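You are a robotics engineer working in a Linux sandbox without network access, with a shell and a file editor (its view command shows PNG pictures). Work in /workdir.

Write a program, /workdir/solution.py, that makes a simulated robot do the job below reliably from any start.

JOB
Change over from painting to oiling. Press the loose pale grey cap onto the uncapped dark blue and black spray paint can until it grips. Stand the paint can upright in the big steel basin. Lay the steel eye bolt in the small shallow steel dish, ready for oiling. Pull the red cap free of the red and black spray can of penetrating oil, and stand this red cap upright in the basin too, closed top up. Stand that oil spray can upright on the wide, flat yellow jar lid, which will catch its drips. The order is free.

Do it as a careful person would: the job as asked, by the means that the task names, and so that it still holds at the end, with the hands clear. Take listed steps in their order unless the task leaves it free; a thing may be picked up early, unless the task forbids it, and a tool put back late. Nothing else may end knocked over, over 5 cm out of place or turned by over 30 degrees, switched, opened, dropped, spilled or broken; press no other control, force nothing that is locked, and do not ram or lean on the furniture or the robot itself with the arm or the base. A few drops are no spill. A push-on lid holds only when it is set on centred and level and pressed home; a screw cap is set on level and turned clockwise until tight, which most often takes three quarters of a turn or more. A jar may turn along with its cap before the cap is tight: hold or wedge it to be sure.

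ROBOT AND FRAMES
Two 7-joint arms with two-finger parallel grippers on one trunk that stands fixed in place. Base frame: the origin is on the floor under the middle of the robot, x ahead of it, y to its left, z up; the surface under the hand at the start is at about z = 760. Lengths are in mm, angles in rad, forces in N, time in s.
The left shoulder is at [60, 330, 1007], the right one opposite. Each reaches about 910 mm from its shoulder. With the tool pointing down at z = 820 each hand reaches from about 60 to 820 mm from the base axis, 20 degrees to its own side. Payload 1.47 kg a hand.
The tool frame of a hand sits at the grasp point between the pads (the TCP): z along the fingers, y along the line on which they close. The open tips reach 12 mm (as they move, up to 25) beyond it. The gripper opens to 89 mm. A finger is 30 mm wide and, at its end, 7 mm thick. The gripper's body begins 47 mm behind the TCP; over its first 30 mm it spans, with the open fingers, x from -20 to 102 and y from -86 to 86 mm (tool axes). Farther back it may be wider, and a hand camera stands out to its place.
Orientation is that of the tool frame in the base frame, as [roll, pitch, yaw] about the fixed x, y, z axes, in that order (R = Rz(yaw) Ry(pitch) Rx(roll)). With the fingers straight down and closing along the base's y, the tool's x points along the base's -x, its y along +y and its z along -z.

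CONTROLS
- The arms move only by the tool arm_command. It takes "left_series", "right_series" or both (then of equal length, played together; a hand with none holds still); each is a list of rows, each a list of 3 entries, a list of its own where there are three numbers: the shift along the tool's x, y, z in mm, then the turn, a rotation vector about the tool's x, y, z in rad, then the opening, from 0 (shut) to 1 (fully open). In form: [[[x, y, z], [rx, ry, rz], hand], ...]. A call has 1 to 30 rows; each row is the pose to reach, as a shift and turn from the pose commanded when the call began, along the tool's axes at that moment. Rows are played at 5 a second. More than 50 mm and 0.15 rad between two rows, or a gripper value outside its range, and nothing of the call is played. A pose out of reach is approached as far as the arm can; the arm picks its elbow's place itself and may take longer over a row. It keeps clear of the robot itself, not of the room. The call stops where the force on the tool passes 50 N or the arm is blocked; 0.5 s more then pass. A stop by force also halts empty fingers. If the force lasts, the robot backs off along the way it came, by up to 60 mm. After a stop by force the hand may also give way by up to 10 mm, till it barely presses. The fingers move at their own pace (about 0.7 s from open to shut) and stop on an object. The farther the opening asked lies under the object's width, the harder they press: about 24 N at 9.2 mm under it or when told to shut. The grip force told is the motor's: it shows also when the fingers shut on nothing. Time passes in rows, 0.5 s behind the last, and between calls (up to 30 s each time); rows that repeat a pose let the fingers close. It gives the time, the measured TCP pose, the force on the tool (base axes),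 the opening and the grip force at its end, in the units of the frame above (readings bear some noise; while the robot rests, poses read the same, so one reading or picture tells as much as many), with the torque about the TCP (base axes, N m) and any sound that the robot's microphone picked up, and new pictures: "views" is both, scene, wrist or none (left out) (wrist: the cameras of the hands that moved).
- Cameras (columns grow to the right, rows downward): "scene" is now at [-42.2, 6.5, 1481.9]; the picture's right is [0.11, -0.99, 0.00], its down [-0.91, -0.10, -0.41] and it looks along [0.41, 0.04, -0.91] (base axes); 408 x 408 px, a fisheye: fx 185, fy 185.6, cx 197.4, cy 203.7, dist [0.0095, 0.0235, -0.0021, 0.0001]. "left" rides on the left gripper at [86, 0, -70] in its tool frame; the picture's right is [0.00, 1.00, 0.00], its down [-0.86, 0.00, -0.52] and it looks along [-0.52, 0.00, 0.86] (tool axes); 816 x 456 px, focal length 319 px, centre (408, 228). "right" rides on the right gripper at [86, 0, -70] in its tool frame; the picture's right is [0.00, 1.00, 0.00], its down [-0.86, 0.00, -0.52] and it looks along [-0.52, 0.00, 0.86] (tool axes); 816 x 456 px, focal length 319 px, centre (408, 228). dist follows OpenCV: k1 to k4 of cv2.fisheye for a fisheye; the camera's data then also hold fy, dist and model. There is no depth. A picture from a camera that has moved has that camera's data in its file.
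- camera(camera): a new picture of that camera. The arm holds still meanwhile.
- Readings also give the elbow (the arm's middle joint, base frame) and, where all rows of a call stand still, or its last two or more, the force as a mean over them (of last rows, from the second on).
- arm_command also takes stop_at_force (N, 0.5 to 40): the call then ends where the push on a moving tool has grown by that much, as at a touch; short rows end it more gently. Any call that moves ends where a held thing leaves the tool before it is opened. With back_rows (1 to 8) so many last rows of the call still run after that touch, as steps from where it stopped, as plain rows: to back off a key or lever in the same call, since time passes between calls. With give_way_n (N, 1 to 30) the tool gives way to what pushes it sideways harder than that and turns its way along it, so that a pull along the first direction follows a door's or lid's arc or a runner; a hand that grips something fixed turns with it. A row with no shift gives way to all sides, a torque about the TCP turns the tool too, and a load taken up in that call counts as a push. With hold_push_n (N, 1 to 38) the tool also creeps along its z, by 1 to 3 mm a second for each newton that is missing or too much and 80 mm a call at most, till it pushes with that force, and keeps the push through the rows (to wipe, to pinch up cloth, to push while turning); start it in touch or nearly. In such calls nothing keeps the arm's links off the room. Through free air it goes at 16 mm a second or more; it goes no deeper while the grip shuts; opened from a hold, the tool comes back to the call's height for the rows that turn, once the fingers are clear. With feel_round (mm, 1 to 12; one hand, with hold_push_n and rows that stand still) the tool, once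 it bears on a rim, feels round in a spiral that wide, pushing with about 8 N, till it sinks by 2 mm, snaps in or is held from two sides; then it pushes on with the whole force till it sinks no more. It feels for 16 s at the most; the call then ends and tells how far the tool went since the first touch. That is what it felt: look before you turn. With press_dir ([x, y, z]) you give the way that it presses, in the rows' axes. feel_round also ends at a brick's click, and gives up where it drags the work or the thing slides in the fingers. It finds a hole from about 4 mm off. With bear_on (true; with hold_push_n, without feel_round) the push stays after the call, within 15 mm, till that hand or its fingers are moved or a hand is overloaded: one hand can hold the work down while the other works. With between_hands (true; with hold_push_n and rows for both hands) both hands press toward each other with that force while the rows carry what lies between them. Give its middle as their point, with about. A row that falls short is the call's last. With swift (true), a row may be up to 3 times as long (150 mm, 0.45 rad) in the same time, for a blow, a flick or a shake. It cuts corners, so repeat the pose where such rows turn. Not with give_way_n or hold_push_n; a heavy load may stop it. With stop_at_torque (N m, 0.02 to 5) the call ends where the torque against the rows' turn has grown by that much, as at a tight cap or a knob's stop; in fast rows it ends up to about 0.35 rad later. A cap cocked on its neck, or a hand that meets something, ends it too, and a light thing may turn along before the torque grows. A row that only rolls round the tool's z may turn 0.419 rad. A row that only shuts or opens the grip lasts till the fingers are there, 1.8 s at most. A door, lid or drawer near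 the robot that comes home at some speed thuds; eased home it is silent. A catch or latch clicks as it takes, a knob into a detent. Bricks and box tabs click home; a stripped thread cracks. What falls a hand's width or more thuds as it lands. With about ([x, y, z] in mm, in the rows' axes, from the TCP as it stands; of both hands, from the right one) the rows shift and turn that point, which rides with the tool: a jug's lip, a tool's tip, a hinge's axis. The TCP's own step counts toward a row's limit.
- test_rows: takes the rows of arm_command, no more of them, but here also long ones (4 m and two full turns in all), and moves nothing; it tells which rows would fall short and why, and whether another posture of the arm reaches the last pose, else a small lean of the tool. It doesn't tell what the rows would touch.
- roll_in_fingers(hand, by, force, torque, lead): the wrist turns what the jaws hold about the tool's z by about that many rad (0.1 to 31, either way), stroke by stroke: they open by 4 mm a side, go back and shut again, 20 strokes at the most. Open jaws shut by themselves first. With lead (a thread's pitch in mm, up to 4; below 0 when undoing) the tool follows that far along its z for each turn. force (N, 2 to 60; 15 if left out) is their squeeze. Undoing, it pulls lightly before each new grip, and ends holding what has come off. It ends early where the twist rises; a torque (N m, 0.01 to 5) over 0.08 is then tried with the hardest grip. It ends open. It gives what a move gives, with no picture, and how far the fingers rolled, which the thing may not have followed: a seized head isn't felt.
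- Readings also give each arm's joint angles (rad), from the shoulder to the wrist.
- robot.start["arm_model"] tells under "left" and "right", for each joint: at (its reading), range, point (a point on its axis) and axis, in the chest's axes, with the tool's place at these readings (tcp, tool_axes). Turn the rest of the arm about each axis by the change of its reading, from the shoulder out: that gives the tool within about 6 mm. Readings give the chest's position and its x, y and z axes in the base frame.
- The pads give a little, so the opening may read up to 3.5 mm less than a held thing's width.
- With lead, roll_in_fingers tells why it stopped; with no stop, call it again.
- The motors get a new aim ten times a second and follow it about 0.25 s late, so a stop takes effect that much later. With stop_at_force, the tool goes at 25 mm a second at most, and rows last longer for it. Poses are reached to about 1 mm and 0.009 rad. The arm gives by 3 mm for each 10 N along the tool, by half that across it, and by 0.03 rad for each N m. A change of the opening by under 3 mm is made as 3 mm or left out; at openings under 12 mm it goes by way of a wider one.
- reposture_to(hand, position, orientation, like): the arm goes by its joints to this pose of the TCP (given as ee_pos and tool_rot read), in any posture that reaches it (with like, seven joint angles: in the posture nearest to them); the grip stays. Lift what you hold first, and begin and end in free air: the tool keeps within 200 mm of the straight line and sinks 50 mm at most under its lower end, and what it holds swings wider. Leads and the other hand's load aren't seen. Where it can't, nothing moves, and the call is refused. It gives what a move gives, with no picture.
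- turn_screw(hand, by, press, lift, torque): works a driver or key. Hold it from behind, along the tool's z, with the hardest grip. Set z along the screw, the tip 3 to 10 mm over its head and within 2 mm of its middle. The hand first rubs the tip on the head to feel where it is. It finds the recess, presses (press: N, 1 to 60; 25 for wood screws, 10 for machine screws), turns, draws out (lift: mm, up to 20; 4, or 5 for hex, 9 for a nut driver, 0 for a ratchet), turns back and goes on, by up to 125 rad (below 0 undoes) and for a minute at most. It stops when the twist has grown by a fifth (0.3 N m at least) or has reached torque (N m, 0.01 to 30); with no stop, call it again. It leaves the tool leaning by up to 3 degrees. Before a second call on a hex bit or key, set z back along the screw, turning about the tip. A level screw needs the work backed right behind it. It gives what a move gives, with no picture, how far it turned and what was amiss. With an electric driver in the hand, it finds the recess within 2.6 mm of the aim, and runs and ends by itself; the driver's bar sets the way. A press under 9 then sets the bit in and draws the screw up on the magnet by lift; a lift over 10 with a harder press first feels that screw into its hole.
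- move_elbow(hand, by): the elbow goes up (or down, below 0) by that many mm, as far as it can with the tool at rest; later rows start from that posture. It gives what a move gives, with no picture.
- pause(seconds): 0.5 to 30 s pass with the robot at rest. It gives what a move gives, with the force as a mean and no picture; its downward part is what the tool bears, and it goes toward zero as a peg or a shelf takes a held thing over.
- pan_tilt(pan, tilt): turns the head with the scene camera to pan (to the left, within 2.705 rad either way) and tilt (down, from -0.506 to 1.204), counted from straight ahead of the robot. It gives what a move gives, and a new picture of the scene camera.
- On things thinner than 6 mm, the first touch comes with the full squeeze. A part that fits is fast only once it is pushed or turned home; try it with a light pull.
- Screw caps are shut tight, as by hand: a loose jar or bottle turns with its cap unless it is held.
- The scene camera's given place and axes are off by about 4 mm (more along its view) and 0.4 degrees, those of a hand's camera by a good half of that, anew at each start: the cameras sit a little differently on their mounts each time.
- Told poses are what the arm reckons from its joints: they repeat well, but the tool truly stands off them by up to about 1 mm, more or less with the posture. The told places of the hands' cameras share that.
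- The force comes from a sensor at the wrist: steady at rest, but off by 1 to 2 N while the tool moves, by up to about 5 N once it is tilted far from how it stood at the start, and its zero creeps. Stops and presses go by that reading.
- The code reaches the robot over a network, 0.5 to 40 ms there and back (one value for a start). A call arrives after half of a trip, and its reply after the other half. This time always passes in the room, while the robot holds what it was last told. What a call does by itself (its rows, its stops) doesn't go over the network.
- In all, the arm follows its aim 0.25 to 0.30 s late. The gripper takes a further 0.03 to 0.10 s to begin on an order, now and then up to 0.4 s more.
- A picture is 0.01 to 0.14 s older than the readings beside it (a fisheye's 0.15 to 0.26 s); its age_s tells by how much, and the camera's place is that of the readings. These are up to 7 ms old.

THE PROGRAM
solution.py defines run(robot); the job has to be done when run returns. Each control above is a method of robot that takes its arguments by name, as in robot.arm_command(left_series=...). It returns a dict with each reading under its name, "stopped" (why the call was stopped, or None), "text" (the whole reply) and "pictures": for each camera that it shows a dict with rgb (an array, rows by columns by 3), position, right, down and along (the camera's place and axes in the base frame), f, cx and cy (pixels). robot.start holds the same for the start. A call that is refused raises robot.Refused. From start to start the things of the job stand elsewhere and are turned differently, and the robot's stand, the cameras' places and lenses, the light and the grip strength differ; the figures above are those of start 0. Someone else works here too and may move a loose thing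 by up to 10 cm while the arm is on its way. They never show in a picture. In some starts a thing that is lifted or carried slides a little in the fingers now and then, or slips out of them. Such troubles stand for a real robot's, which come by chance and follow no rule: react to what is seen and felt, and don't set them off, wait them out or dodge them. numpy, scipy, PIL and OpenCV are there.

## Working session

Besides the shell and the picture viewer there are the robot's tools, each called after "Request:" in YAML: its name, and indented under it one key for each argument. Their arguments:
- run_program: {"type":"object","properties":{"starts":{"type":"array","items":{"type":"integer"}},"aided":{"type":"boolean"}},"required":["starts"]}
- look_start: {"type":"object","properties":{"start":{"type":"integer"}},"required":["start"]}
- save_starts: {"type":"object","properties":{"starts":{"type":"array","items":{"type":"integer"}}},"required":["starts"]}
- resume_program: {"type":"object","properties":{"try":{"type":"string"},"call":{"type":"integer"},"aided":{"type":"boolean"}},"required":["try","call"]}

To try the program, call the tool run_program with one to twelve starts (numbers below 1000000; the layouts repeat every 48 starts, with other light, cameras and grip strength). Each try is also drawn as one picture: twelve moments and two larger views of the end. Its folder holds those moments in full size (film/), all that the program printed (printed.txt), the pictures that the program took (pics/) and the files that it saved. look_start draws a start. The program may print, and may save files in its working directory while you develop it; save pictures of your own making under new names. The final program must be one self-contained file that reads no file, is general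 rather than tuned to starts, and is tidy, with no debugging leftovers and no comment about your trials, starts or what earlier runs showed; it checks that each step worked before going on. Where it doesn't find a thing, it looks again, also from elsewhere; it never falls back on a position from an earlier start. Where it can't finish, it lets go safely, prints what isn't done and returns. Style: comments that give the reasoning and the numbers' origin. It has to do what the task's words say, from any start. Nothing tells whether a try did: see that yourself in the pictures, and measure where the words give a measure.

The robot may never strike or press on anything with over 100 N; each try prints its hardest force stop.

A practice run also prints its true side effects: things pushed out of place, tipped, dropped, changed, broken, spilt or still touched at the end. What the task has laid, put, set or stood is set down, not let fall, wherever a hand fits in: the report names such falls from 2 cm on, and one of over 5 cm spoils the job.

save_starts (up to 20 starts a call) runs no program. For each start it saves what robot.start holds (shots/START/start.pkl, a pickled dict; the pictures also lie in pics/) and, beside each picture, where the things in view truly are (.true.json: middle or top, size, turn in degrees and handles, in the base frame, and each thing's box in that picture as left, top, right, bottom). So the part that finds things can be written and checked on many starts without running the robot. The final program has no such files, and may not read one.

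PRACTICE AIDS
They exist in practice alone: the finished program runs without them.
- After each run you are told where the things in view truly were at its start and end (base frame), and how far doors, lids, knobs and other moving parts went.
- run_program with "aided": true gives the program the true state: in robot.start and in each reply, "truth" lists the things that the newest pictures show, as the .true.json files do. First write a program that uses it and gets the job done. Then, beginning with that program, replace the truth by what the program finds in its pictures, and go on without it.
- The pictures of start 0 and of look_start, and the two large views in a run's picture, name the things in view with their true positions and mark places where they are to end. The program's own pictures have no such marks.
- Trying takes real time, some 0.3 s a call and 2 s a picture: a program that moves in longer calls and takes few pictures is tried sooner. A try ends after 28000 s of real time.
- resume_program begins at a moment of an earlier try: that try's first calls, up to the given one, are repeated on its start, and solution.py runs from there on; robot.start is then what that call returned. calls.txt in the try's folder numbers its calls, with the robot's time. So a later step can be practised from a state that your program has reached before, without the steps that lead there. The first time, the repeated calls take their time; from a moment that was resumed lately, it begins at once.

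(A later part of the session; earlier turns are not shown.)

```bash
cd /workdir && ls -la . src dev && cat src/1_things.py src/2_arm.py
```

```text
.:
total 84
drwxr-xr-x  8 agent agent  4096 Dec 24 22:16 .
drwxr-xr-x 22 root  root   4096 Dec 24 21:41 ..
drwxr-xr-x  2 agent agent  4096 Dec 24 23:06 dev
drwxr-xr-x  2 agent agent  4096 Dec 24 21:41 pics
drwxr-xr-x 25 agent agent  4096 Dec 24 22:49 runs
drwxr-xr-x 50 agent agent  4096 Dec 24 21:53 shots
-rw-r--r--  1 agent agent 51361 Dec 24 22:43 solution.py
drwxr-xr-x  2 agent agent  4096 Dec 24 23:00 src
drwxr-xr-x  3 agent agent  4096 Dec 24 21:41 start0

dev:
total 5492
drwxr-xr-x 2 agent agent    4096 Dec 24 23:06 .
drwxr-xr-x 8 agent agent    4096 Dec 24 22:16 ..
-rw-r--r-- 1 agent agent    3802 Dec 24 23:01 C.pkl
-rw-r--r-- 1 agent agent    3080 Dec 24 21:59 base.py
-rw-r--r-- 1 agent agent     119 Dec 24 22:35 build_aided.sh
-rw-r--r-- 1 agent agent    1472 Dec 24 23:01 calib.py
-rw-r--r-- 1 agent agent     577 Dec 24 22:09 cam.py
-rw-r--r-- 1 agent agent    2271 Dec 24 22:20 fake.py
-rw-r--r-- 1 agent agent    1674 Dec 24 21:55 kin.py
-rwxr-xr-x 1 agent agent     293 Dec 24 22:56 lg.sh
-rw-r--r-- 1 agent agent     860 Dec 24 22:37 log.py
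-rw-r--r-- 1 agent agent 2395502 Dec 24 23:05 m1.png
-rw-r--r-- 1 agent agent 3108673 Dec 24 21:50 m2.png
-rw-r--r-- 1 agent agent     700 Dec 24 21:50 mont.py
-rwxr-xr-x 1 agent agent     138 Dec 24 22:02 pp.sh
-rw-r--r-- 1 agent agent     913 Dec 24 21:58 t1.py
-rw-r--r-- 1 agent agent    1468 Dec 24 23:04 t10.py
-rw-r--r-- 1 agent agent    1040 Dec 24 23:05 t11.py
-rw-r--r-- 1 agent agent     520 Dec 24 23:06 t12.py
-rw-r--r-- 1 agent agent     975 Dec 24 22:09 t2.py
-rw-r--r-- 1 agent agent    2024 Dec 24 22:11 t3.py
-rw-r--r-- 1 agent agent     406 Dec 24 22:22 t4.py
-rw-r--r-- 1 agent agent     824 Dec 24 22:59 t5.py
-rw-r--r-- 1 agent agent    1214 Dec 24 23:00 t6.py
-rw-r--r-- 1 agent agent    1892 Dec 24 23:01 t7.py
-rw-r--r-- 1 agent agent     651 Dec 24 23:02 t8.py
-rw-r--r-- 1 agent agent    2167 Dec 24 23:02 t9.py
-rw-r--r-- 1 agent agent     626 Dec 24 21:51 tr.py
-rw-r--r-- 1 agent agent    4645 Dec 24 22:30 truth_scene.py
-rw-r--r-- 1 agent agent    2822 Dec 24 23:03 vis.py

src:
total 76
drwxr-xr-x 2 agent agent  4096 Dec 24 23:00 .
drwxr-xr-x 8 agent agent  4096 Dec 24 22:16 ..
-rw-r--r-- 1 agent agent  6172 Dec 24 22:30 1_things.py
-rw-r--r-- 1 agent agent 11216 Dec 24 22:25 2_arm.py
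-rw-r--r-- 1 agent agent 15226 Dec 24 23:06 3_sight.py
-rw-r--r-- 1 agent agent 10474 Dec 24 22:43 4_plan.py
-rw-r--r-- 1 agent agent 17994 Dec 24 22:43 5_job.py
"""Change over from painting to oiling.

The program keeps a model of where the things of the job are, found by fitting
their known shapes to the pictures of the two hand cameras.  A loop picks the
first part of the job that the model shows as not done, plans it against that
model, and looks again before each grasp and after each release.  So a thing
that was moved, or that slipped from the fingers, is simply found and taken anew.

Lengths are in mm and angles in rad, in the base frame unless said otherwise.
"""
import math
from collections import Counter, namedtuple

import cv2
import numpy as np
from scipy.spatial import ConvexHull, cKDTree
from scipy.spatial.transform import Rotation

BENCH = 760.0  # height of the work surface, from the job's description
UP = np.array([0.0, 0.0, 1.0])
DEG = math.pi / 180


class Trouble(Exception):
    """A step did not go as planned; the job goes on after a fresh look."""


def bearing(vector):
    vector = np.asarray(vector)
    return np.arctan2(vector[..., 1], vector[..., 0])


def level(angle):
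    """The level unit vector(s) with this bearing."""
    return np.stack([np.cos(angle), np.sin(angle), np.zeros_like(angle)], -1)


def wrap(angle):
    return (angle + np.pi) % (2 * np.pi) - np.pi


def apart(a, b):
    """Distance as seen from above."""
    return np.linalg.norm((np.asarray(a)[..., :2] - np.asarray(b)[..., :2]), axis=-1)


def unit(vector):
    return vector / (np.linalg.norm(vector, axis=-1, keepdims=True) + 1e-9)


def square_to(axis):
    """Two unit vectors square to each axis and to each other; the first is level."""
    first = unit(np.cross(axis, UP + [1e-5, 0, 0]))
    return first, np.cross(axis, first)


# ---------------------------------------------------------------------------
# The things.  All sizes were measured on the objects themselves.
# ---------------------------------------------------------------------------

# radius, length: the cylinder that holds the shape.  grip: where along the axis
# the TCP goes.  floor: the height at which things stand on or in it.  walls: for
# a vessel, (inner radius, height) of its stepped inside.
Shape = namedtuple("Shape", "radius length grip floor walls", defaults=(None, None, None))
SHAPES = {
    # A bare can is held 39 under its nozzle: the palm, 47 behind the TCP, stays
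    # off the nozzle and the pads still reach the cylinder below the dome.
    "paint can": Shape(33, 179, 140),
    "oil can": Shape(33, 162, 123),
    # A cap is held so high that the tips, up to 25 under the TCP, end above its rim.
    "capped paint can": Shape(33, 199, 179),
    "capped oil can": Shape(33, 176, 159),
    "grey cap": Shape(33, 51, 31),
    "red cap": Shape(33, 46, 29),
    # The bolt's foot is the middle of its eye; it is held on the shank beside the eye.
    "eye bolt": Shape(16, 69, 36),
    "yellow lid": Shape(56, 16, floor=16),
    "basin": Shape(116, 75, floor=5, walls=((85, 25), (91, 50), (98, 75))),
    "dish": Shape(75, 42, floor=14, walls=((65, 42),)),
}
CAP_OF = {"paint can": "grey cap", "oil can": "red cap"}
BOLT_RADIUS = 4.0  # of the wire of eye and shank


class Thing:
    """A shape somewhere: the middle of its foot and the unit axis from foot to top."""

    def __init__(self, kind, foot, axis=UP):
        self.kind = kind
        self.shape = SHAPES[kind]
        self.foot = np.array(foot, float)
        self.axis = np.array(axis, float)

    def at(self, height):
        return self.foot + height * self.axis

    @property
    def middle(self):
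        return self.at(self.shape.length / 2)

    @property
    def upright(self):
        return self.axis[2] > math.cos(12 * DEG)

    def into_tool(self, pose):
        turn = rotation(pose)
        return Thing(self.kind, (self.foot - pose[:3]) @ turn, self.axis @ turn)

    def out_of_tool(self, pose):
        turn = rotation(pose)
        return Thing(self.kind, pose[:3] + turn @ self.foot, turn @ self.axis)

    def points(self):
        """Points on its surface, close enough together to test for collisions."""
        heights = np.linspace(0, self.shape.length, 2 + int(self.shape.length / 30))
        first, second = square_to(self.axis)
        if self.kind == "eye bolt":
            heights[0] = -self.shape.radius
        radius = BOLT_RADIUS if self.kind == "eye bolt" else self.shape.radius
        angles = np.arange(12)[:, None] * 30 * DEG
        ring = radius * (np.cos(angles) * first + np.sin(angles) * second)
        return (self.foot + heights[:, None, None] * self.axis + ring).reshape(-1, 3)

    def prisms(self, points):
        """The thing as upright prisms: for each, the points' level distance and its top."""
        radius, length, _, _, walls = self.shape
        if walls:
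            out = apart(points, self.foot)
            return [(np.maximum(inner - out, out - radius), self.foot[2] + top)
                    for inner, top in walls]
        if abs(self.axis[2]) > 0.97:
            return [(apart(points, self.middle) - radius,
                     max(self.foot[2], self.at(length)[2]))]
        way = level(bearing(self.axis))
        offset = points - self.middle
        half = np.ptp(self.points() @ way) / 2 + (radius / 2 if self.kind == "eye bolt" else 0)
        beside = np.maximum(abs(offset @ way) - half, abs(offset @ np.cross(UP, way)) - radius)
        return [(beside, self.points()[:, 2].max())]


def clearance(points, things):
    """The least distance between the points (last axis but one) and any of the things."""
    least = np.full(points.shape[:-1], 1e3)
    for thing in things:
        for beside, top in thing.prisms(points):
            gap = np.hypot(np.maximum(beside, 0), np.maximum(points[..., 2] - top, 0))
            least = np.minimum(least, gap)
    return least.min(-1)


def lift_needed(points, things, margin):
    """How far the points must rise to pass over the bench and the things by the margin."""
    floor = np.full(points.shape[:-1], BENCH)
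    for thing in things:
        for beside, top in thing.prisms(points):
            floor = np.where(beside < margin, np.maximum(floor, top), floor)
    return (floor + margin - points[..., 2]).max(-1)


# ---------------------------------------------------------------------------
# The arms.  A pose is [x, y, z, tilt, lean, heading]: at zero angles the fingers
# point down with the camera on the +x side; heading turns the hand about the
# vertical, lean swings the fingers toward the camera's side, tilt swings them
# sideways.  Without tilt the fingers close along a level line.
# ---------------------------------------------------------------------------

FULL_OPENING = 89.0
FULL_SQUEEZE = 12.0  # asked this far under a thing's width, the grip is at its hardest
TRAVEL_HEIGHT = BENCH + 250  # the tips pass 25 over the tallest thing, the capped paint can


def rotation(pose):
    pose = np.asarray(pose, float)
    angles = np.stack([np.pi + pose[..., 3], -pose[..., 4], pose[..., 5]], -1)
    turns = Rotation.from_euler("xyz", angles.reshape(-1, 3)).as_matrix()
    return turns.reshape(pose.shape[:-1] + (3, 3))


def placed(points, poses):
    """Points of the tool frame in the base frame, for each pose."""
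    poses = np.asarray(poses)
    return poses[..., None, :3] + points @ np.swapaxes(rotation(poses), -1, -2)


def shifted(poses, by):
    poses = np.array(poses, float)
    poses[..., :3] += by
    return poses


def backed(poses, distance):
    """The poses drawn back along the fingers."""
    return shifted(poses, -distance * rotation(poses)[..., 2])


def between(waypoints, step, turn=0.13):
    """Poses along the waypoints, at most a step and a turn apart, without the first."""
    poses = []
    for a, b in zip(waypoints[:-1], waypoints[1:]):
        count = max(np.linalg.norm(b[:3] - a[:3]) / step, abs(b[3:] - a[3:]).sum() / turn)
        poses += list(np.linspace(a, b, math.ceil(count) + 1)[1:])
    return np.array(poses or [waypoints[-1]])


def tip_reach(gap):
    """How far the tips stand beyond the TCP (measured by touching the bench)."""
    return np.interp(gap, [25, 45, 66, 89], [25.0, 23.6, 19.6, 12.3])


def box(xs, ys, zs):
    return np.stack(np.meshgrid(xs, ys, zs), -1).reshape(-1, 3).astype(float)


def hand_points(gap):
    """The hand's outline in the tool frame, measured with the other hand's camera."""
    tip, half = tip_reach(gap), gap / 2
    knuckle = np.interp(gap, [30, 66, 89], [66, 80, 86]), np.interp(gap, [30, 89], [-48, -70])
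    side = np.vstack([
        box([-15, 15], [half, half + 7], [tip]),
        box([-15, 15], [half + 13], [tip - 12, tip - 30, tip - 48]),
        box([0], [knuckle[0]], [knuckle[1]]),
        box([0], [(knuckle[0] + half + 13) / 2], [(knuckle[1] + tip - 48) / 2]),
        box([-25, 25], [17, 52], [-47]),
        box([-36, 36], [20, 48], [-85, -120, -150]),
        box([-58], [18], [-84, -122]),
        box([-33, 33], [22], [-185]),
        box([0], [45], [-185]),
        np.array([[98, 14, -69], [111, 14, -87], [75, 14, -83], [88, 14, -101], [60, 5, -111]]),
    ])
    return np.vstack([side, side * [1, -1, 1]])


class Chain:
    """One arm's kinematics, from the model that the robot gives; works on many poses at once."""

    LIMIT_MARGIN = 0.12  # kept from each joint's stops
    LEAST_BEND = 0.8  # the elbow is straight at 0.4, where the arm no longer follows well

    def __init__(self, start, side):
        model, chest = start["arm_model"][side], np.array(start["chest position"])
        self.at = np.array(model["at"])
        self.points, self.axes = np.array(model["point"]) + chest, unit(np.array(model["axis"]))
        self.tcp, self.tool = np.array(model["tcp"]) + chest, np.array(model["tool_axes"]).T
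        self.low, self.high = np.array(model["range"]).T + [[self.LIMIT_MARGIN], [-self.LIMIT_MARGIN]]
        self.low[3] = self.LEAST_BEND
        self.shoulder = self.points[0]
        self.sense = self.axes[0, 2]  # the two arms count their rolling joints opposite ways

    def forward(self, joints):
        turn, shift = np.tile(np.eye(3), (len(joints), 1, 1)), np.zeros((len(joints), 3))
        points, axes = [], []
        for point, axis, angle in zip(self.points, self.axes, (joints - self.at).T):
            points.append(turn @ point + shift)
            axes.append(turn @ axis)
            turn = turn @ Rotation.from_rotvec(angle[:, None] * axis).as_matrix()
            shift = points[-1] - turn @ point
        return turn @ self.tcp + shift, turn @ self.tool, np.stack(points, 1), np.stack(axes, 1)

    def outward(self, places):
        return bearing(np.asarray(places)[..., :3] - self.shoulder)

    def solve(self, poses, wrist_up=False):
        """Joint angles for the poses, elbow up, and whether each pose is reached.

        With wrist_up the forearm is rolled so that the wrist rides above a level hand.
        """
        poses = np.atleast_2d(poses)
        outward = self.outward(poses)
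        joints = np.tile([0, 0.3, 0, 1.9, 0, 0, 0], (len(poses), 1))
        joints[:, 0] = self.sense * outward
        joints[:, 5] = 0.9 - poses[:, 4] * np.cos(poses[:, 5] - outward)
        joints[:, 6] = self.sense * (outward - poses[:, 5])
        if wrist_up:
            joints[:, [1, 4, 5, 6]] = 0.6, 1.7, 1.3, -2.6
        joints = np.clip(joints, self.low, self.high)
        wanted = rotation(poses)
        for _ in range(30):  # damped least squares; 300 mm count as much as one radian
            tcp, tool, points, axes = self.forward(joints)
            twist = Rotation.from_matrix(wanted @ np.swapaxes(tool, 1, 2)).as_rotvec()
            error = np.hstack([(poses[:, :3] - tcp) / 300, twist])
            reached = np.linalg.norm(error, axis=1) < 0.004
            if reached.all():
                break
            rates = np.concatenate([np.cross(axes, tcp[:, None] - points) / 300, axes], 2)
            normal = np.swapaxes(rates, 1, 2) @ rates + 0.003 * np.eye(6)
            step = (rates @ np.linalg.solve(normal, error[..., None]))[..., 0]
            step /= np.maximum(1, abs(step).max(1, keepdims=True) / 0.35)
            joints = np.clip(joints + step, self.low, self.high)
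        return joints, reached

    def wrist_points(self, joints):
        """The underside of the wrist and the forearm, which are about 50 in radius."""
        points = self.forward(joints)[2]
        elbow, wrist, flange = points[:, 3], points[:, 4], points[:, 6]
        spine = np.stack([wrist + (flange - wrist) / 2, wrist, wrist + (elbow - wrist) / 4], 1)
        skin = 50 * unit(np.vstack([box([-1, 0, 1], [-1, 0, 1], [-1]), box([-1, 1], [-1, 1], [0])]))
        return (spine[:, :, None] + skin).reshape(len(joints), -1, 3)


class Arm:
    """One arm: moves it by absolute poses and keeps track of what it holds."""

    def __init__(self, robot, side, readings):
        self.robot, self.side, self.readings = robot, side, readings
        self.chain = Chain(robot.start, side)
        self.pose = np.zeros(6)  # the commanded pose, from which a call's rows count
        self.pose = self.measured()
        self.opening = FULL_OPENING
        self.load = None  # the held Thing, in the tool frame
        self.sign = math.copysign(1, self.chain.shoulder[1])  # of y on its own side
        # Parked high and so far to its own side that the other hand may cross over.
        self.home = np.array([420, self.sign * 520, BENCH + 380, 0, 30 * DEG, 0])
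        self.parked = False

    def read(self, name):
        return np.array(self.readings[f"{self.side}_{name}"], float)

    @property
    def gap(self):
        return float(self.read("finger_gap"))

    def measured(self):
        roll, pitch, yaw = self.read("tool_rot")
        heading = self.pose[5] + wrap(yaw - self.pose[5])
        return np.r_[self.read("ee_pos"), wrap(roll - np.pi), -pitch, heading]

    def call(self, control, **arguments):
        try:
            reply = getattr(self.robot, control)(**arguments)
        except self.robot.Refused as refusal:
            raise Trouble(f"the {self.side} arm refused {control}: {refusal}") from None
        self.readings.update(reply)
        return reply

    def play(self, poses, **options):
        """Runs through the poses, one a row.  Returns the last reply."""
        heard = ""
        for first in range(0, len(poses), 22):  # 22 rows turn by less than half a turn
            rows = poses[first:first + 22]
            base = rotation(self.pose)
            shifts = (rows[:, :3] - self.pose[:3]) @ base
            turns = Rotation.from_matrix(base.T @ rotation(rows)).as_rotvec()
            series = [[shift.tolist(), turn.tolist(), self.opening / FULL_OPENING]
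                      for shift, turn in zip(shifts, turns)]
            reply = self.call("arm_command", **{f"{self.side}_series": series}, **options)
            self.parked = False
            heard += reply["text"]
            self.pose = self.measured() if reply["stopped"] else rows[-1].copy()
            if self.load and self.gap < self.opening + 3:
                kind, self.load = self.load.kind, None
                raise Dropped(kind, self.pose)
            if reply["stopped"]:
                break
        return Outcome(reply["stopped"], heard)

    def move(self, *waypoints, within=3.0):
        """Moves through free air, more slowly with a load, and checks that it got there."""
        for _ in range(3):
            outcome = self.play(between([self.pose, *waypoints], 18 if self.load else 40))
            if outcome.stopped:
                raise Trouble(f"the {self.side} arm was stopped: {outcome.stopped}")
            miss = self.measured() - self.pose
            if np.linalg.norm(miss[:3]) < within and abs(miss[3:]).max() < 0.025:
                return
            self.pose, waypoints = self.measured(), waypoints[-1:]
        if np.linalg.norm(miss[:3]) > 4 or abs(miss[3:]).max() > 0.04:
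            raise Trouble(f"the {self.side} arm fell short of its aim")

    def feel(self, pose, force, step=2.0):
        """Creeps toward the pose; tells whether a touch of this force ended the way."""
        return bool(self.play(between([self.pose, pose], step), stop_at_force=force).stopped)

    def set_opening(self, opening):
        self.opening = float(np.clip(opening, 0, FULL_OPENING))
        self.play(self.pose[None])

    def reposture(self, pose, wrist_up=False):
        """Goes to a pose in free air by the joints, into a known posture."""
        joints, _ = self.chain.solve(pose, wrist_up)
        reply = self.call("reposture_to", hand=self.side, position=pose[:3].tolist(),
                          orientation=[wrap(np.pi + pose[3]), -pose[4], wrap(pose[5])],
                          like=joints[0].tolist())
        self.pose = pose.copy()
        self.parked = False
        if reply["stopped"] or np.linalg.norm(self.measured()[:3] - pose[:3]) > 5:
            self.pose = self.measured()
            raise Trouble(f"the {self.side} arm did not reach its posture")

    def points(self):
        """The hand and its load, in the tool frame."""
        hand = hand_points(self.gap)
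        return np.vstack([hand, self.load.points()]) if self.load else hand


Outcome = namedtuple("Outcome", "stopped text")


class Dropped(Trouble):
    def __init__(self, kind, pose):
        super().__init__(f"the {kind} slipped from the fingers")
        self.kind, self.pose = kind, pose
```

```bash
cd /workdir && cat src/3_sight.py
```

```text
# ---------------------------------------------------------------------------
# Sight.  Every thing is a body of revolution (the bolt is two), so it shows as
# rings and two side lines.  A guess at its place is scored by how well edges
# run along these in the picture, and by the colours that lie between them.
# ---------------------------------------------------------------------------

# rings: (radius, height, slope); slope is the angle by which the surface that
# must face the camera is turned up from the wall's.  wall: (radius, from, to).
# patches: (colour, radius, height, slope).  mouth: a vessel's (radius, height).
Looks = namedtuple("Looks", "rings wall patches mouth", defaults=(None,))


def can_looks(colour, seam):
    """The label's panel and top edge, then seam, dome, cup and nozzle; a coloured band under the seam."""
    rings = [(32.5, 1, 0), (32.5, 14, 0), (32.5, seam - 4, 0), (32.3, seam - 2, 55), (25.5, seam + 9, 50),
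             (16, seam + 16, 70), (13, seam + 17, 80), (8, seam + 27.5, 80)]
    return Looks(rings, (32.5, 2, seam), [(colour, 32.5, seam - height, 0) for height in (8, 11, 14)])


def cap_looks(colour, rim, top):
    patches = [(colour, 10, top, 90), (colour, 24, top, 90), (colour, 33, (rim + top) / 2, 0)]
    return Looks([(33, rim, 0), (31.8, top - 3, 90)], (32.8, rim + 2, top - 4), patches)


def capped_looks(can, cap):
    return Looks(can.rings[:3] + cap.rings, (32.6, 2, cap.wall[2]), can.patches + cap.patches)


LOOKS = {
    "paint can": can_looks("blue", 147),
    "oil can": can_looks("red", 130),
    "capped paint can": capped_looks(can_looks("blue", 147), cap_looks("pale", 147, 199)),
    "capped oil can": capped_looks(can_looks("red", 130), cap_looks("red", 130, 176)),
    "grey cap": cap_looks("pale", 0, 51),
    "red cap": cap_looks("red", 0, 46),
    "yellow lid": Looks([(55.5, 1, 0), (55, 15, 90)], None, [("yellow", 40, 16, 90), ("yellow", 50, 16, 90)]),
    "basin": Looks([(115.3, 75, 90), (106, 74, 90), (84, 9, 90)], None,
                   [("pale", 40, 4, 90), ("pale", 70, 4, 90)], (106, 74)),
    "dish": Looks([(74, 42, 90), (70, 42, 90), (62, 15, 90)], None,
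                  [("pale", 25, 14, 90), ("pale", 48, 14, 90)], (72, 42)),
    "eye": Looks([(16, 0, 90), (8.5, 0, 90)], None, [("bright", 12.2, 2, 90)]),
    "shank": Looks([], (3.6, 18, 69), [("bright", 0, height, 180) for height in range(20, 69, 8)]),
}


def ramp(value, low, high):
    return np.clip((value - low) / (high - low), 0, 1)


def blur(image, sigma):
    return cv2.GaussianBlur(image, (0, 0), sigma)


def edge_field(rgb):
    """For each pixel, how clear an edge is (0 to 1) and twice the angle of its normal, as a vector.

    Edges count against the strongest one near by, so exposure does not matter,
    and with the doubled angle the speckles of the bench add up to nothing.
    """
    lab = blur(cv2.cvtColor(rgb, cv2.COLOR_RGB2LAB).astype(np.float32), 1.0)
    across, down = cv2.Sobel(lab, -1, 1, 0) / 8, cv2.Sobel(lab, -1, 0, 1) / 8
    xx, yy, xy = (across ** 2).sum(2), (down ** 2).sum(2), (across * down).sum(2)
    strongest = cv2.dilate(xx + yy, np.ones((3, 3))) + GRAIN ** 2
    return np.dstack([xx - yy, 2 * xy]) / strongest[..., None]


GRAIN = 2.0


def colour_fields(rgb):
    """For each colour name, how much each pixel is of it (0 to 1); hues are in degrees."""
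    hue, saturation, value = cv2.split(cv2.cvtColor(blur(rgb.astype(np.float32), 1.0), cv2.COLOR_RGB2HSV))

    def tinted(middle, half):
        return ramp(abs((hue - middle + 180) % 360 - 180), half + 8, half) * ramp(saturation, 0.3, 0.45)

    around = cv2.medianBlur(value.astype(np.uint8), 61) + 5.0
    neutral = ramp(saturation, 0.35, 0.22)
    rough = np.sqrt(blur((value - blur(value, 2.0)) ** 2, 2.0)) / (value + 10)
    return {"red": tinted(358, 10), "yellow": tinted(48, 10), "blue": tinted(220, 14),
            "pale": neutral * ramp(rough, 0.04, 0.02) * ramp(value / np.median(value), 0.7, 1.1),
            "bright": neutral * ramp(value / around, 1.1, 1.6)}


class View:
    """One picture of a hand camera."""

    def __init__(self, picture, blinds):
        """blinds: sets of points, the convex outline of each hiding what lies behind it."""
        self.place = np.array(picture["position"], float)
        self.axes = np.array([picture["right"], picture["down"], picture["along"]], float)
        self.focal, self.centre = picture["f"], np.array([picture["cx"], picture["cy"]])
        self.edges = {0: edge_field(picture["rgb"])}
        self.colours = colour_fields(picture["rgb"])
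        self.blinds = blinds
        self.hide([])

    def project(self, points):
        """Pixel and depth of points given from the camera's place."""
        local = points @ self.axes.T.astype(points.dtype)
        depth = np.maximum(local[..., 2], 1)
        return local[..., :2] / depth[..., None] * self.focal + self.centre.astype(points.dtype), depth

    def hide(self, blinds):
        """Sets for each pixel how far one can see; nowhere at the picture's border."""
        self.sight = np.full(self.edges[0].shape[:2], 1e4, np.float32)
        outlines = [self.project(points - self.place) for points in self.blinds + blinds]
        for pixels, depth in sorted(outlines, key=lambda outline: -outline[1].mean()):
            if (depth > 10).sum() > 2:
                hull = cv2.convexHull(pixels[depth > 10].round().astype(np.int32))
                cv2.fillConvexPoly(self.sight, hull, depth.mean())
                cv2.polylines(self.sight, [hull], True, depth.mean(), 7)
        self.sight[[0, 1, -2, -1]] = self.sight[:, [0, 1, -2, -1]] = 0

    def index(self, pixels):
        rows, columns = self.sight.shape
        return (np.clip(pixels[..., 1] + 0.5, 0, rows - 1).astype(np.int32) * columns
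                + np.clip(pixels[..., 0] + 0.5, 0, columns - 1).astype(np.int32))

    def evidence(self, name, feet, axes, step):
        """For each guess, sums of [edge, edge points seen, edge points due, colour, colour points seen].

        step is the spacing of the guesses: edges are smeared so that none falls between two.
        """
        looks = LOOKS[name]
        feet = (feet - self.place).astype(np.float32)
        axes = np.broadcast_to(axes, feet.shape).astype(np.float32)
        # In a frame turned toward the camera, the camera is `out` from the axis and `up` along it.
        up = -(feet * axes).sum(-1, keepdims=True)
        toward = -feet - up * axes
        out = np.linalg.norm(toward, axis=-1, keepdims=True) + 1e-3
        frame = np.stack([toward / out, np.cross(axes, toward / out), axes], 1)

        def sample(radius, height, slope, angle):
            """Pixels of surface points, which of them face the camera, and which are in sight."""
            cos, sin = np.cos(angle), np.sin(angle)
            local = np.stack(np.broadcast_arrays(radius * cos, radius * sin, height), -1)
            points = feet[:, None] + local.astype(np.float32) @ frame
            due = np.cos(slope) * (out * cos - radius) + np.sin(slope) * (up - height) > -1e-3
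            due |= slope > 3
            if looks.mouth:  # what lies inside shows only through the mouth
                part = (looks.mouth[1] - height) / (up - height)
                x, y = radius * cos * (1 - part) + out * part, radius * sin * (1 - part)
                due &= (height >= looks.mouth[1]) | (np.hypot(x, y) < looks.mouth[0] - 2)
            pixels, depth = self.project(points)
            index = self.index(pixels)
            return points, pixels, index, due, due & (depth < self.sight.ravel()[index])

        sums = np.zeros((len(feet), 5), np.float32)
        spread = step * self.focal / np.median(np.linalg.norm(feet, axis=1)) / 2
        smear = int(2 ** round(math.log2(spread))) if spread > 1 else 0
        if smear not in self.edges:
            self.edges[smear] = blur(self.edges[0], smear) * math.hypot(1, smear / 1.2)
        field = self.edges[smear].reshape(-1, 2)
        spacing = 4.0 if step < 2 else 9.0
        lines = []
        if looks.rings:
            radius, height, slope, angle = round_points(looks.rings, spacing)
            tangent = np.stack([-np.sin(angle), np.cos(angle), 0 * angle], -1).astype(np.float32) @ frame
            lines.append((sample(radius, height, slope, angle), tangent))
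        if looks.wall:
            radius, low, high = looks.wall
            height = np.repeat(np.arange(low, high, spacing * min(1, radius / 10)), 2)
            angle = np.arccos(np.minimum(radius / out, 1)) * np.resize([1, -1], len(height))
            lines.append((sample(radius, height, np.where(out > radius, np.pi, 0), angle), axes[:, None]))
        for (points, pixels, index, due, seen), tangent in lines:
            run = self.project(points + tangent)[0] - pixels
            length = np.linalg.norm(run, axis=-1) + 1e-6
            # A line that runs toward the camera is short in the picture and counts for less.
            weight = np.minimum(1, length * np.linalg.norm(points, axis=-1) / self.focal) * spacing / 4
            x, y = run[..., 0] / length, run[..., 1] / length
            edge = field[index]
            agree = edge[..., 0] * (y * y - x * x) - edge[..., 1] * 2 * x * y
            sums[:, :3] += np.stack([(agree * weight * seen).sum(1), (weight * seen).sum(1),
                                     (weight * due).sum(1)], 1)
        for colour, *patch in looks.patches:
            _, _, index, _, seen = sample(*round_points([patch], 20.0))
            sums[:, 3] += (self.colours[colour].ravel()[index] * seen).sum(1)
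            sums[:, 4] += seen.sum(1)
        return sums


def round_points(rings, spacing):
    """Radius, height, slope and angle of points round the rings; large rings get them more thinly."""
    rows = []
    for radius, height, slope in rings:
        count = max(1, round(2 * np.pi * math.sqrt(radius * 33) / spacing))
        rows += [(radius, height, slope * DEG, 2 * np.pi * i / count) for i in range(count)]
    return np.array(rows, np.float32).T


def hand_blinds(pose, gap):
    """Each finger, from its tip back to its knuckle."""
    tip, half = tip_reach(gap), gap / 2
    finger = np.vstack([box([-15, 15], [half + 1, half + 7], [tip]),
                        box([-15, 15], [half + 1, half + 14], [tip - 12, tip - 60])])
    link = np.vstack([box([-15, 18], [half + 4, half + 22], [tip - 45]), box([-15, 18], [half, half + 48], [-60])])
    return [placed(part * [1, side, 1], pose) for part in (finger, link) for side in (1, -1)]


def appraise(views, kind, feet, axes, step):
    """For each guess its score (0 to 1), and the part of its outline that the views show."""
    axes = np.broadcast_to(axes, feet.shape)
    parts = [("eye", UP), ("shank", axes)] if kind == "eye bolt" else [(kind, axes)]
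    sums = sum(view.evidence(name, feet, axis, step) for view in views for name, axis in parts)
    edge, seen, due, colour, patches = sums.T
    # A few points agree by chance, so each mean begins with some points that say little.
    tint = (colour + 1.5) / (patches + 2)
    return edge / (seen + 12) * (0.2 + 0.8 * tint), seen / (due + 1e-3)


def refine(views, thing, shifts, spin=None, step=4.0, stiffness=0.0):
    """Climbs to the best score near the thing.  Returns the thing as fitted, its score and its cover.

    shifts: the directions in which it may move.  spin: an axis through its grip
    about which it may turn; stiffness is the score that a turn must gain for each radian.
    """
    freedom = len(shifts) + (spin is not None)
    reach = 2 if freedom < 4 else 1
    grid = np.indices([2 * reach + 1] * freedom).reshape(freedom, -1).T - reach
    grid = grid[np.argsort(abs(grid).sum(1), kind="stable")]  # a tie leaves the thing where it is
    grip = thing.shape.grip or 0
    best = np.zeros(freedom)
    while step > 0.4:
        for _ in range(3):
            guesses = best + step * grid
            angles = guesses[:, -1] / thing.shape.length * (spin is not None)
            axes = Rotation.from_rotvec(angles[:, None] * (UP if spin is None else spin)).apply(thing.axis)
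            feet = thing.at(grip) + guesses[:, :len(shifts)] @ shifts - grip * axes
            scores, covers = appraise(views, thing.kind, feet, axes, step)
            index = np.argmax(scores - stiffness * abs(angles))
            best = guesses[index]
            if abs(grid[index]).max() < reach:
                break
        step /= 2
    return Sighting(Thing(thing.kind, feet[index], axes[index]), scores[index], covers[index])


Sighting = namedtuple("Sighting", "thing score cover")
FLAT = np.eye(3)[:2]


# Straight edges of a fully open finger, as pairs of ends in the tool frame: its
# tip, the tip and the far side of its pad, and two stretches of its back.
FINGER_EDGES = np.array([[[16.4, 51.0, 9.7], [16.4, 45.3, 9.6]],
                         [[12.9, 43.9, 10.2], [-11.1, 43.9, 10.2]],
                         [[-13.6, 43.9, 7.6], [-13.5, 43.9, -25.1]],
                         [[16.4, 51.4, 8.9], [16.4, 51.3, -6.9]],
                         [[16.4, 51.9, -8.0], [16.4, 52.2, -29.4]]])


def mount_error(view, edges, pose):
    """How far the camera sits off its told place, in its own axes, from where the fingers show."""
    ends = placed(np.vstack([FINGER_EDGES, FINGER_EDGES * [1, -1, 1]]), pose) - view.place
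    points = np.linspace(ends[:, 0], ends[:, 1], 12)
    x, y = unit(np.diff(view.project(ends)[0], axis=1)[:, 0]).T
    normal = np.stack([y * y - x * x, -2 * x * y], 1)
    best = np.zeros(3)
    for step, reach in (1.2, 9), (0.3, 4):
        guesses = best + step * box(*[np.arange(-reach, reach + 1)] * 3)
        pixels = view.project(points - (guesses @ view.axes)[:, None, None])[0]
        found = blur(edges, 1.5 * step).reshape(-1, 2)[view.index(pixels)]
        best = guesses[np.argmax((found * normal).sum((1, 2, 3)))]
    return best


def peaks(places, scores, count, spacing):
    """Indices of the best scores whose places are at least the spacing apart."""
    scores, found = scores.copy(), []
    while len(found) < count and scores.max() > 0:
        found.append(np.argmax(scores))
        scores[apart(places, places[found[-1]]) < spacing] = 0
    return found


def hunt(views, kind, places, axes, step):
    """The best sighting of a kind with its middle over one of the places and one of the axes."""
    def scan(kind, feet, axes):
        return np.concatenate([appraise(views, kind, feet[i:i + 2000], axes[i:i + 2000], step)[0]
                               for i in range(0, len(feet), 2000)])

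    if kind == "eye bolt":  # the eye looks the same from all sides, so it is sought first
        places = places[peaks(places, scan("eye", places, np.tile(UP, (len(places), 1))), 30, 12)]
    feet, axes = np.repeat(places, len(axes), 0), np.tile(axes, (len(places), 1))
    if not len(feet):
        return None
    if kind != "eye bolt":
        feet = feet - axes * [1, 1, 0] * SHAPES[kind].length / 2
    found = [refine(views, Thing(kind, feet[i], axes[i]), FLAT, None if abs(axes[i, 2]) > 0.5 else UP, step / 2)
             for i in peaks(feet, scan(kind, feet, axes), 5, 25)]
    return max(found, key=lambda sighting: sighting.score, default=None)
```

```bash
cd /workdir && cat src/4_plan.py
```

```text
# ---------------------------------------------------------------------------
# Planning: grasps, places to set down, and ways between them
# ---------------------------------------------------------------------------

HEADINGS = np.arange(-180, 180, 15) * DEG
LEANS = np.array([20, 10, 30, 0, 40, 50, -20]) * DEG  # best first: 20 gives view and reach
STAND_OFF = 95.0  # from this far back the camera has the thing in the middle of its picture
CLOSE_BY = 60.0  # from this far back the tips are still clear of a can's nozzle
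LEAST_ROOM = 5.0  # twice the error of a place seen from close by
GOOD_ROOM = 25.0
CARRY_MARGIN = 16.0  # also covers a load that has slid down a little
MOST_ACROSS = 270.0  # any farther over the middle and a hand would near the parked one
ROOM_COST = 0.08  # per mm under GOOD_ROOM, against 1 for each radian of wrist turn

# A place for a load: its foot, the angle of its axis from the vertical, and an extra cost.
Spot = namedtuple("Spot", "foot slope cost", defaults=(0.0, 0.0))


def grasp_opening(thing):
    """The bolt is taken with narrow jaws, as the tips then no longer advance while shutting."""
    return 26.0 if thing.kind == "eye bolt" else FULL_OPENING


def held_width(thing):
    return 2 * (BOLT_RADIUS if thing.kind == "eye bolt" else thing.shape.radius)


def grasps(thing):
    """Groups of grasp poses, the best group first; in a group the thing sits alike in the hand."""
    place = thing.at(thing.shape.grip)
    if thing.kind != "eye bolt":
        return [np.array([[*place, 0, lean, heading] for heading in HEADINGS]) for lean in LEANS]
    # A small lean or tilt only serves to reach a far bolt; the tips must still get low enough.
    groups = []
    for tilt, lean in np.array([(0, 0), (0, 12), (0, -12), (8, 0), (-8, 0),
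                                (8, 12), (-8, 12), (8, -12), (-8, -12)]) * DEG:
        for heading in bearing(thing.axis), bearing(-thing.axis):
            pose = np.array([0, 0, 0, tilt, lean, heading])
            tips = placed(hand_points(grasp_opening(thing)), pose)
            pose[:3] = place - tip_reach(0) * rotation(pose)[:, 2]
            pose[2] = place[2] - BOLT_RADIUS + 1 - tips[:, 2].min()
            groups.append(pose[None])
    return groups


def unwound(arm, poses):
    """The poses with headings within half a turn of outward, as the wrist can take them."""
    poses = np.array(poses)
    outward = arm.chain.outward(poses)
    poses[..., 5] = outward + wrap(poses[..., 5] - outward)
    return poses


def room(arm, poses, points, things, wrist_up=False):
    """The clearance of hand and wrist at each pose; below zero where it cannot be taken."""
    flat = poses.reshape(-1, 6)
    joints, reached = arm.chain.solve(flat, wrist_up)
    hand, wrist = placed(points, flat), arm.chain.wrist_points(joints)
    reached &= (hand[..., 2].min(1) > BENCH - 3) & (wrist[..., 2].min(1) > BENCH + 30)
    least = np.minimum(clearance(hand, things), clearance(wrist, things))
    return np.where(reached, least, -1).reshape(poses.shape[:-1])


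def price(arm, poses, rooms):
    twist = abs(poses[:, 5] - arm.chain.outward(poses))
    across = np.maximum(0, -arm.sign * poses[:, 1])
    cost = twist + ROOM_COST * np.maximum(0, GOOD_ROOM - rooms) + (across / 150) ** 2
    return np.where((rooms >= LEAST_ROOM) & (across < MOST_ACROSS), cost, np.inf)


def raised(arm, pose):
    """A pose over this one at which the hand clears everything, drawn in as far as reach needs."""
    hanging = pose[2] - placed(arm.points(), pose)[:, 2].min()
    high = shifted(pose, UP * max(0, TRAVEL_HEIGHT - 25 + hanging - pose[2]))
    tries = shifted(np.tile(high, (12, 1)), np.arange(12)[:, None] * -20 * level(arm.chain.outward(pose)))
    return tries[np.argmax(arm.chain.solve(tries)[1])]


def grasp_rooms(arm, poses, opening, things):
    """The clearance at the grasps, on the way in along the fingers, and above that."""
    off = backed(poses, STAND_OFF)
    way = np.stack([poses, backed(poses, STAND_OFF / 2), off], 1)
    points = hand_points(opening)
    over = clearance(placed(points, shifted(off, 60 * UP)), things)
    return np.minimum(room(arm, way, points, things).min(1), over)


def best_placement(arm, load, spots, things, near=None):
    """The cheapest pose that sets the load on one of the spots, and its cost."""
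    poses, extra = [], []
    headings = HEADINGS if near is None else np.r_[near[5], HEADINGS]
    for spot in spots:
        lean = math.atan2(load.axis[0], -load.axis[2]) - spot.slope
        for heading in headings:
            pose = np.array([0, 0, 0, 0, wrap(lean), heading])
            if load.kind == "eye bolt":
                pose[3:5] = (arm.pose if near is None else near)[3:5]
                held = load.out_of_tool(pose)
                pose[:3] = spot.foot - held.at((held.shape.length - held.shape.radius) / 2)
            else:
                pose[:3] = spot.foot - load.out_of_tool(pose).foot
            poses.append(pose)
            extra.append(spot.cost)
    poses = unwound(arm, np.reshape(poses, (-1, 6)))
    if not len(poses):
        return None, np.inf
    points = hand_points(grasp_opening(load))
    body = placed(load.points(), poses)
    over = shifted(poses, np.maximum(0, lift_needed(body, things, CARRY_MARGIN))[:, None] * UP)
    way = np.stack([poses, over, backed(poses, STAND_OFF)], 1)
    rooms = room(arm, way, points, things).min(1)
    # What the load stands on is not in its way, so only things reaching above its foot count.
    body[..., 2] = np.maximum(body[..., 2], body[..., 2].min(1, keepdims=True) + 12)
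    fits = clearance(body, [thing for thing in things if CAP_OF.get(thing.kind) != load.kind])
    costs = price(arm, poses, np.minimum(rooms, np.where(fits > 8, 1e3, fits))) + extra
    if near is not None:
        costs += 0.6 * abs(poses[:, 5] - near[5]) + apart(poses, near) / 150
    return poses[np.argmin(costs)], costs.min()


Pick = namedtuple("Pick", "cost arm group index")


def best_pick(arms, thing, spots, things):
    """The best grasp from which the same hand can also set the thing on one of the spots."""
    best = Pick(np.inf, None, None, None)
    for group, candidates in enumerate(grasps(thing)):
        if best.cost < 1 + 0.3 * group:
            break
        for arm in arms:
            poses = unwound(arm, candidates)
            costs = price(arm, poses, grasp_rooms(arm, poses, grasp_opening(thing), things))
            index = np.argmin(costs)
            cost = costs[index] + 0.3 * group + apart(thing.foot, arm.chain.shoulder) / 1000
            if cost < best.cost:
                load = thing.into_tool(poses[index])
                cost += best_placement(arm, load, spots, things, poses[index])[1]
                best = min(best, Pick(cost, arm, group, index), key=lambda pick: pick.cost)
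    return best if best.arm else None


def carry_path(arm, end, things, inland):
    """A way for the load to the end's place that stays as low as it can.

    A low load does little harm should it slip, so a way round a tall thing is
    preferred to one over it.  The way ends above the end, or at it if that is high enough.
    """
    start, points = arm.pose, arm.points()
    aside = np.cross(UP, level(bearing(end[:3] - start[:3])))
    vias = [start + (end - start) / 2]
    if apart(start, end) > 60:
        vias += [shifted(start + (end - start) * part, aside * swerve)
                 for swerve in (70, -70, 140, -140, 220, -220) for part in (0.25, 0.5, 0.75)]
    ways = []
    for via in vias[:1] + [via for via in vias[1:] if inland(via) > 20]:
        poses = np.vstack([start, between([start, via, end], 15)])
        along = np.r_[0, np.cumsum(apart(poses[1:], poses[:-1]))]
        cloud = placed(points, poses)
        floor = poses[:, 2] + lift_needed(cloud, [], CARRY_MARGIN)
        need = poses[:, 2] + lift_needed(cloud, things, CARRY_MARGIN)
        need[-1] = max(need[-1], end[2])
        # Rise in good time: flat for a step either side of an obstacle, then down at two in one.
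        fall = 2 * np.maximum(0, abs(along[:, None] - along) - 16)
        poses[:, 2] = (need - fall).max(1)
        ways.append((along[-1] + np.trapezoid(poses[:, 2] - floor, along) / 25, poses))
    for _, poses in sorted(ways, key=lambda way: way[0]):
        if arm.chain.solve(poses)[1].all():
            return poses
    raise Trouble(f"no way to carry the {arm.load.kind}")


SideHold = namedtuple("SideHold", "cost hold pull")
HOLD_HEIGHT = 85.0  # the pads lie on the can's body, well under the other hand's tips
HOLD_LEAN = 78 * DEG  # any steeper and the holding hand's camera would hang over the cap
PULL = 50.0  # the cap's rim, 130 up the can, must rise over the nozzle at 162


def hold_pose(can, heading):
    """The TCP stops 4 short of the axis, which keeps the palm well off the can."""
    return backed([*can.at(HOLD_HEIGHT), 0, HOLD_LEAN, heading], 4)


def plan_uncapping(left, right, can, things):
    """Poses at which the left hand holds the can from the side and the right pulls its cap."""
    holds = np.array([hold_pose(can, heading) for heading in np.arange(-105, -44, 10) * DEG])
    off = backed(holds, STAND_OFF + 25)
    high = off.copy()
    high[:, 2] = left.home[2]
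    way = np.stack([holds, off, (off + high) / 2, high], 1)
    hold_rooms = room(left, way, hand_points(FULL_OPENING), things, wrist_up=True).min(1)
    best = SideHold(np.inf, None, None)
    for hold, hold_room in zip(holds, hold_rooms):
        if hold_room < GOOD_ROOM:
            continue
        # Facing the holding hand, the pulling hand has its fingers to either side of it.
        pulls = unwound(right, [[*can.at(can.shape.grip), 0, lean * DEG, hold[5] + np.pi + turn * DEG]
                                for lean in (10, 20, 30) for turn in (-40, -20, 0)])
        holder = cKDTree(placed(hand_points(FULL_OPENING), hold))
        rooms = np.minimum(grasp_rooms(right, pulls, FULL_OPENING, things),
                           room(right, shifted(pulls, PULL * UP), hand_points(FULL_OPENING), things))
        hands_apart = holder.query(placed(hand_points(FULL_OPENING), pulls))[0].min(1)
        costs = price(right, pulls, np.where(hands_apart > GOOD_ROOM, rooms, -1))
        costs += abs(hold[5] + 75 * DEG) + abs(wrap(pulls[:, 5] - hold[5] - np.pi)) * 1.5
        best = min(best, SideHold(costs.min(), hold, pulls[np.argmin(costs)]), key=lambda plan: plan.cost)
    return best if best.hold is not None else None
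```

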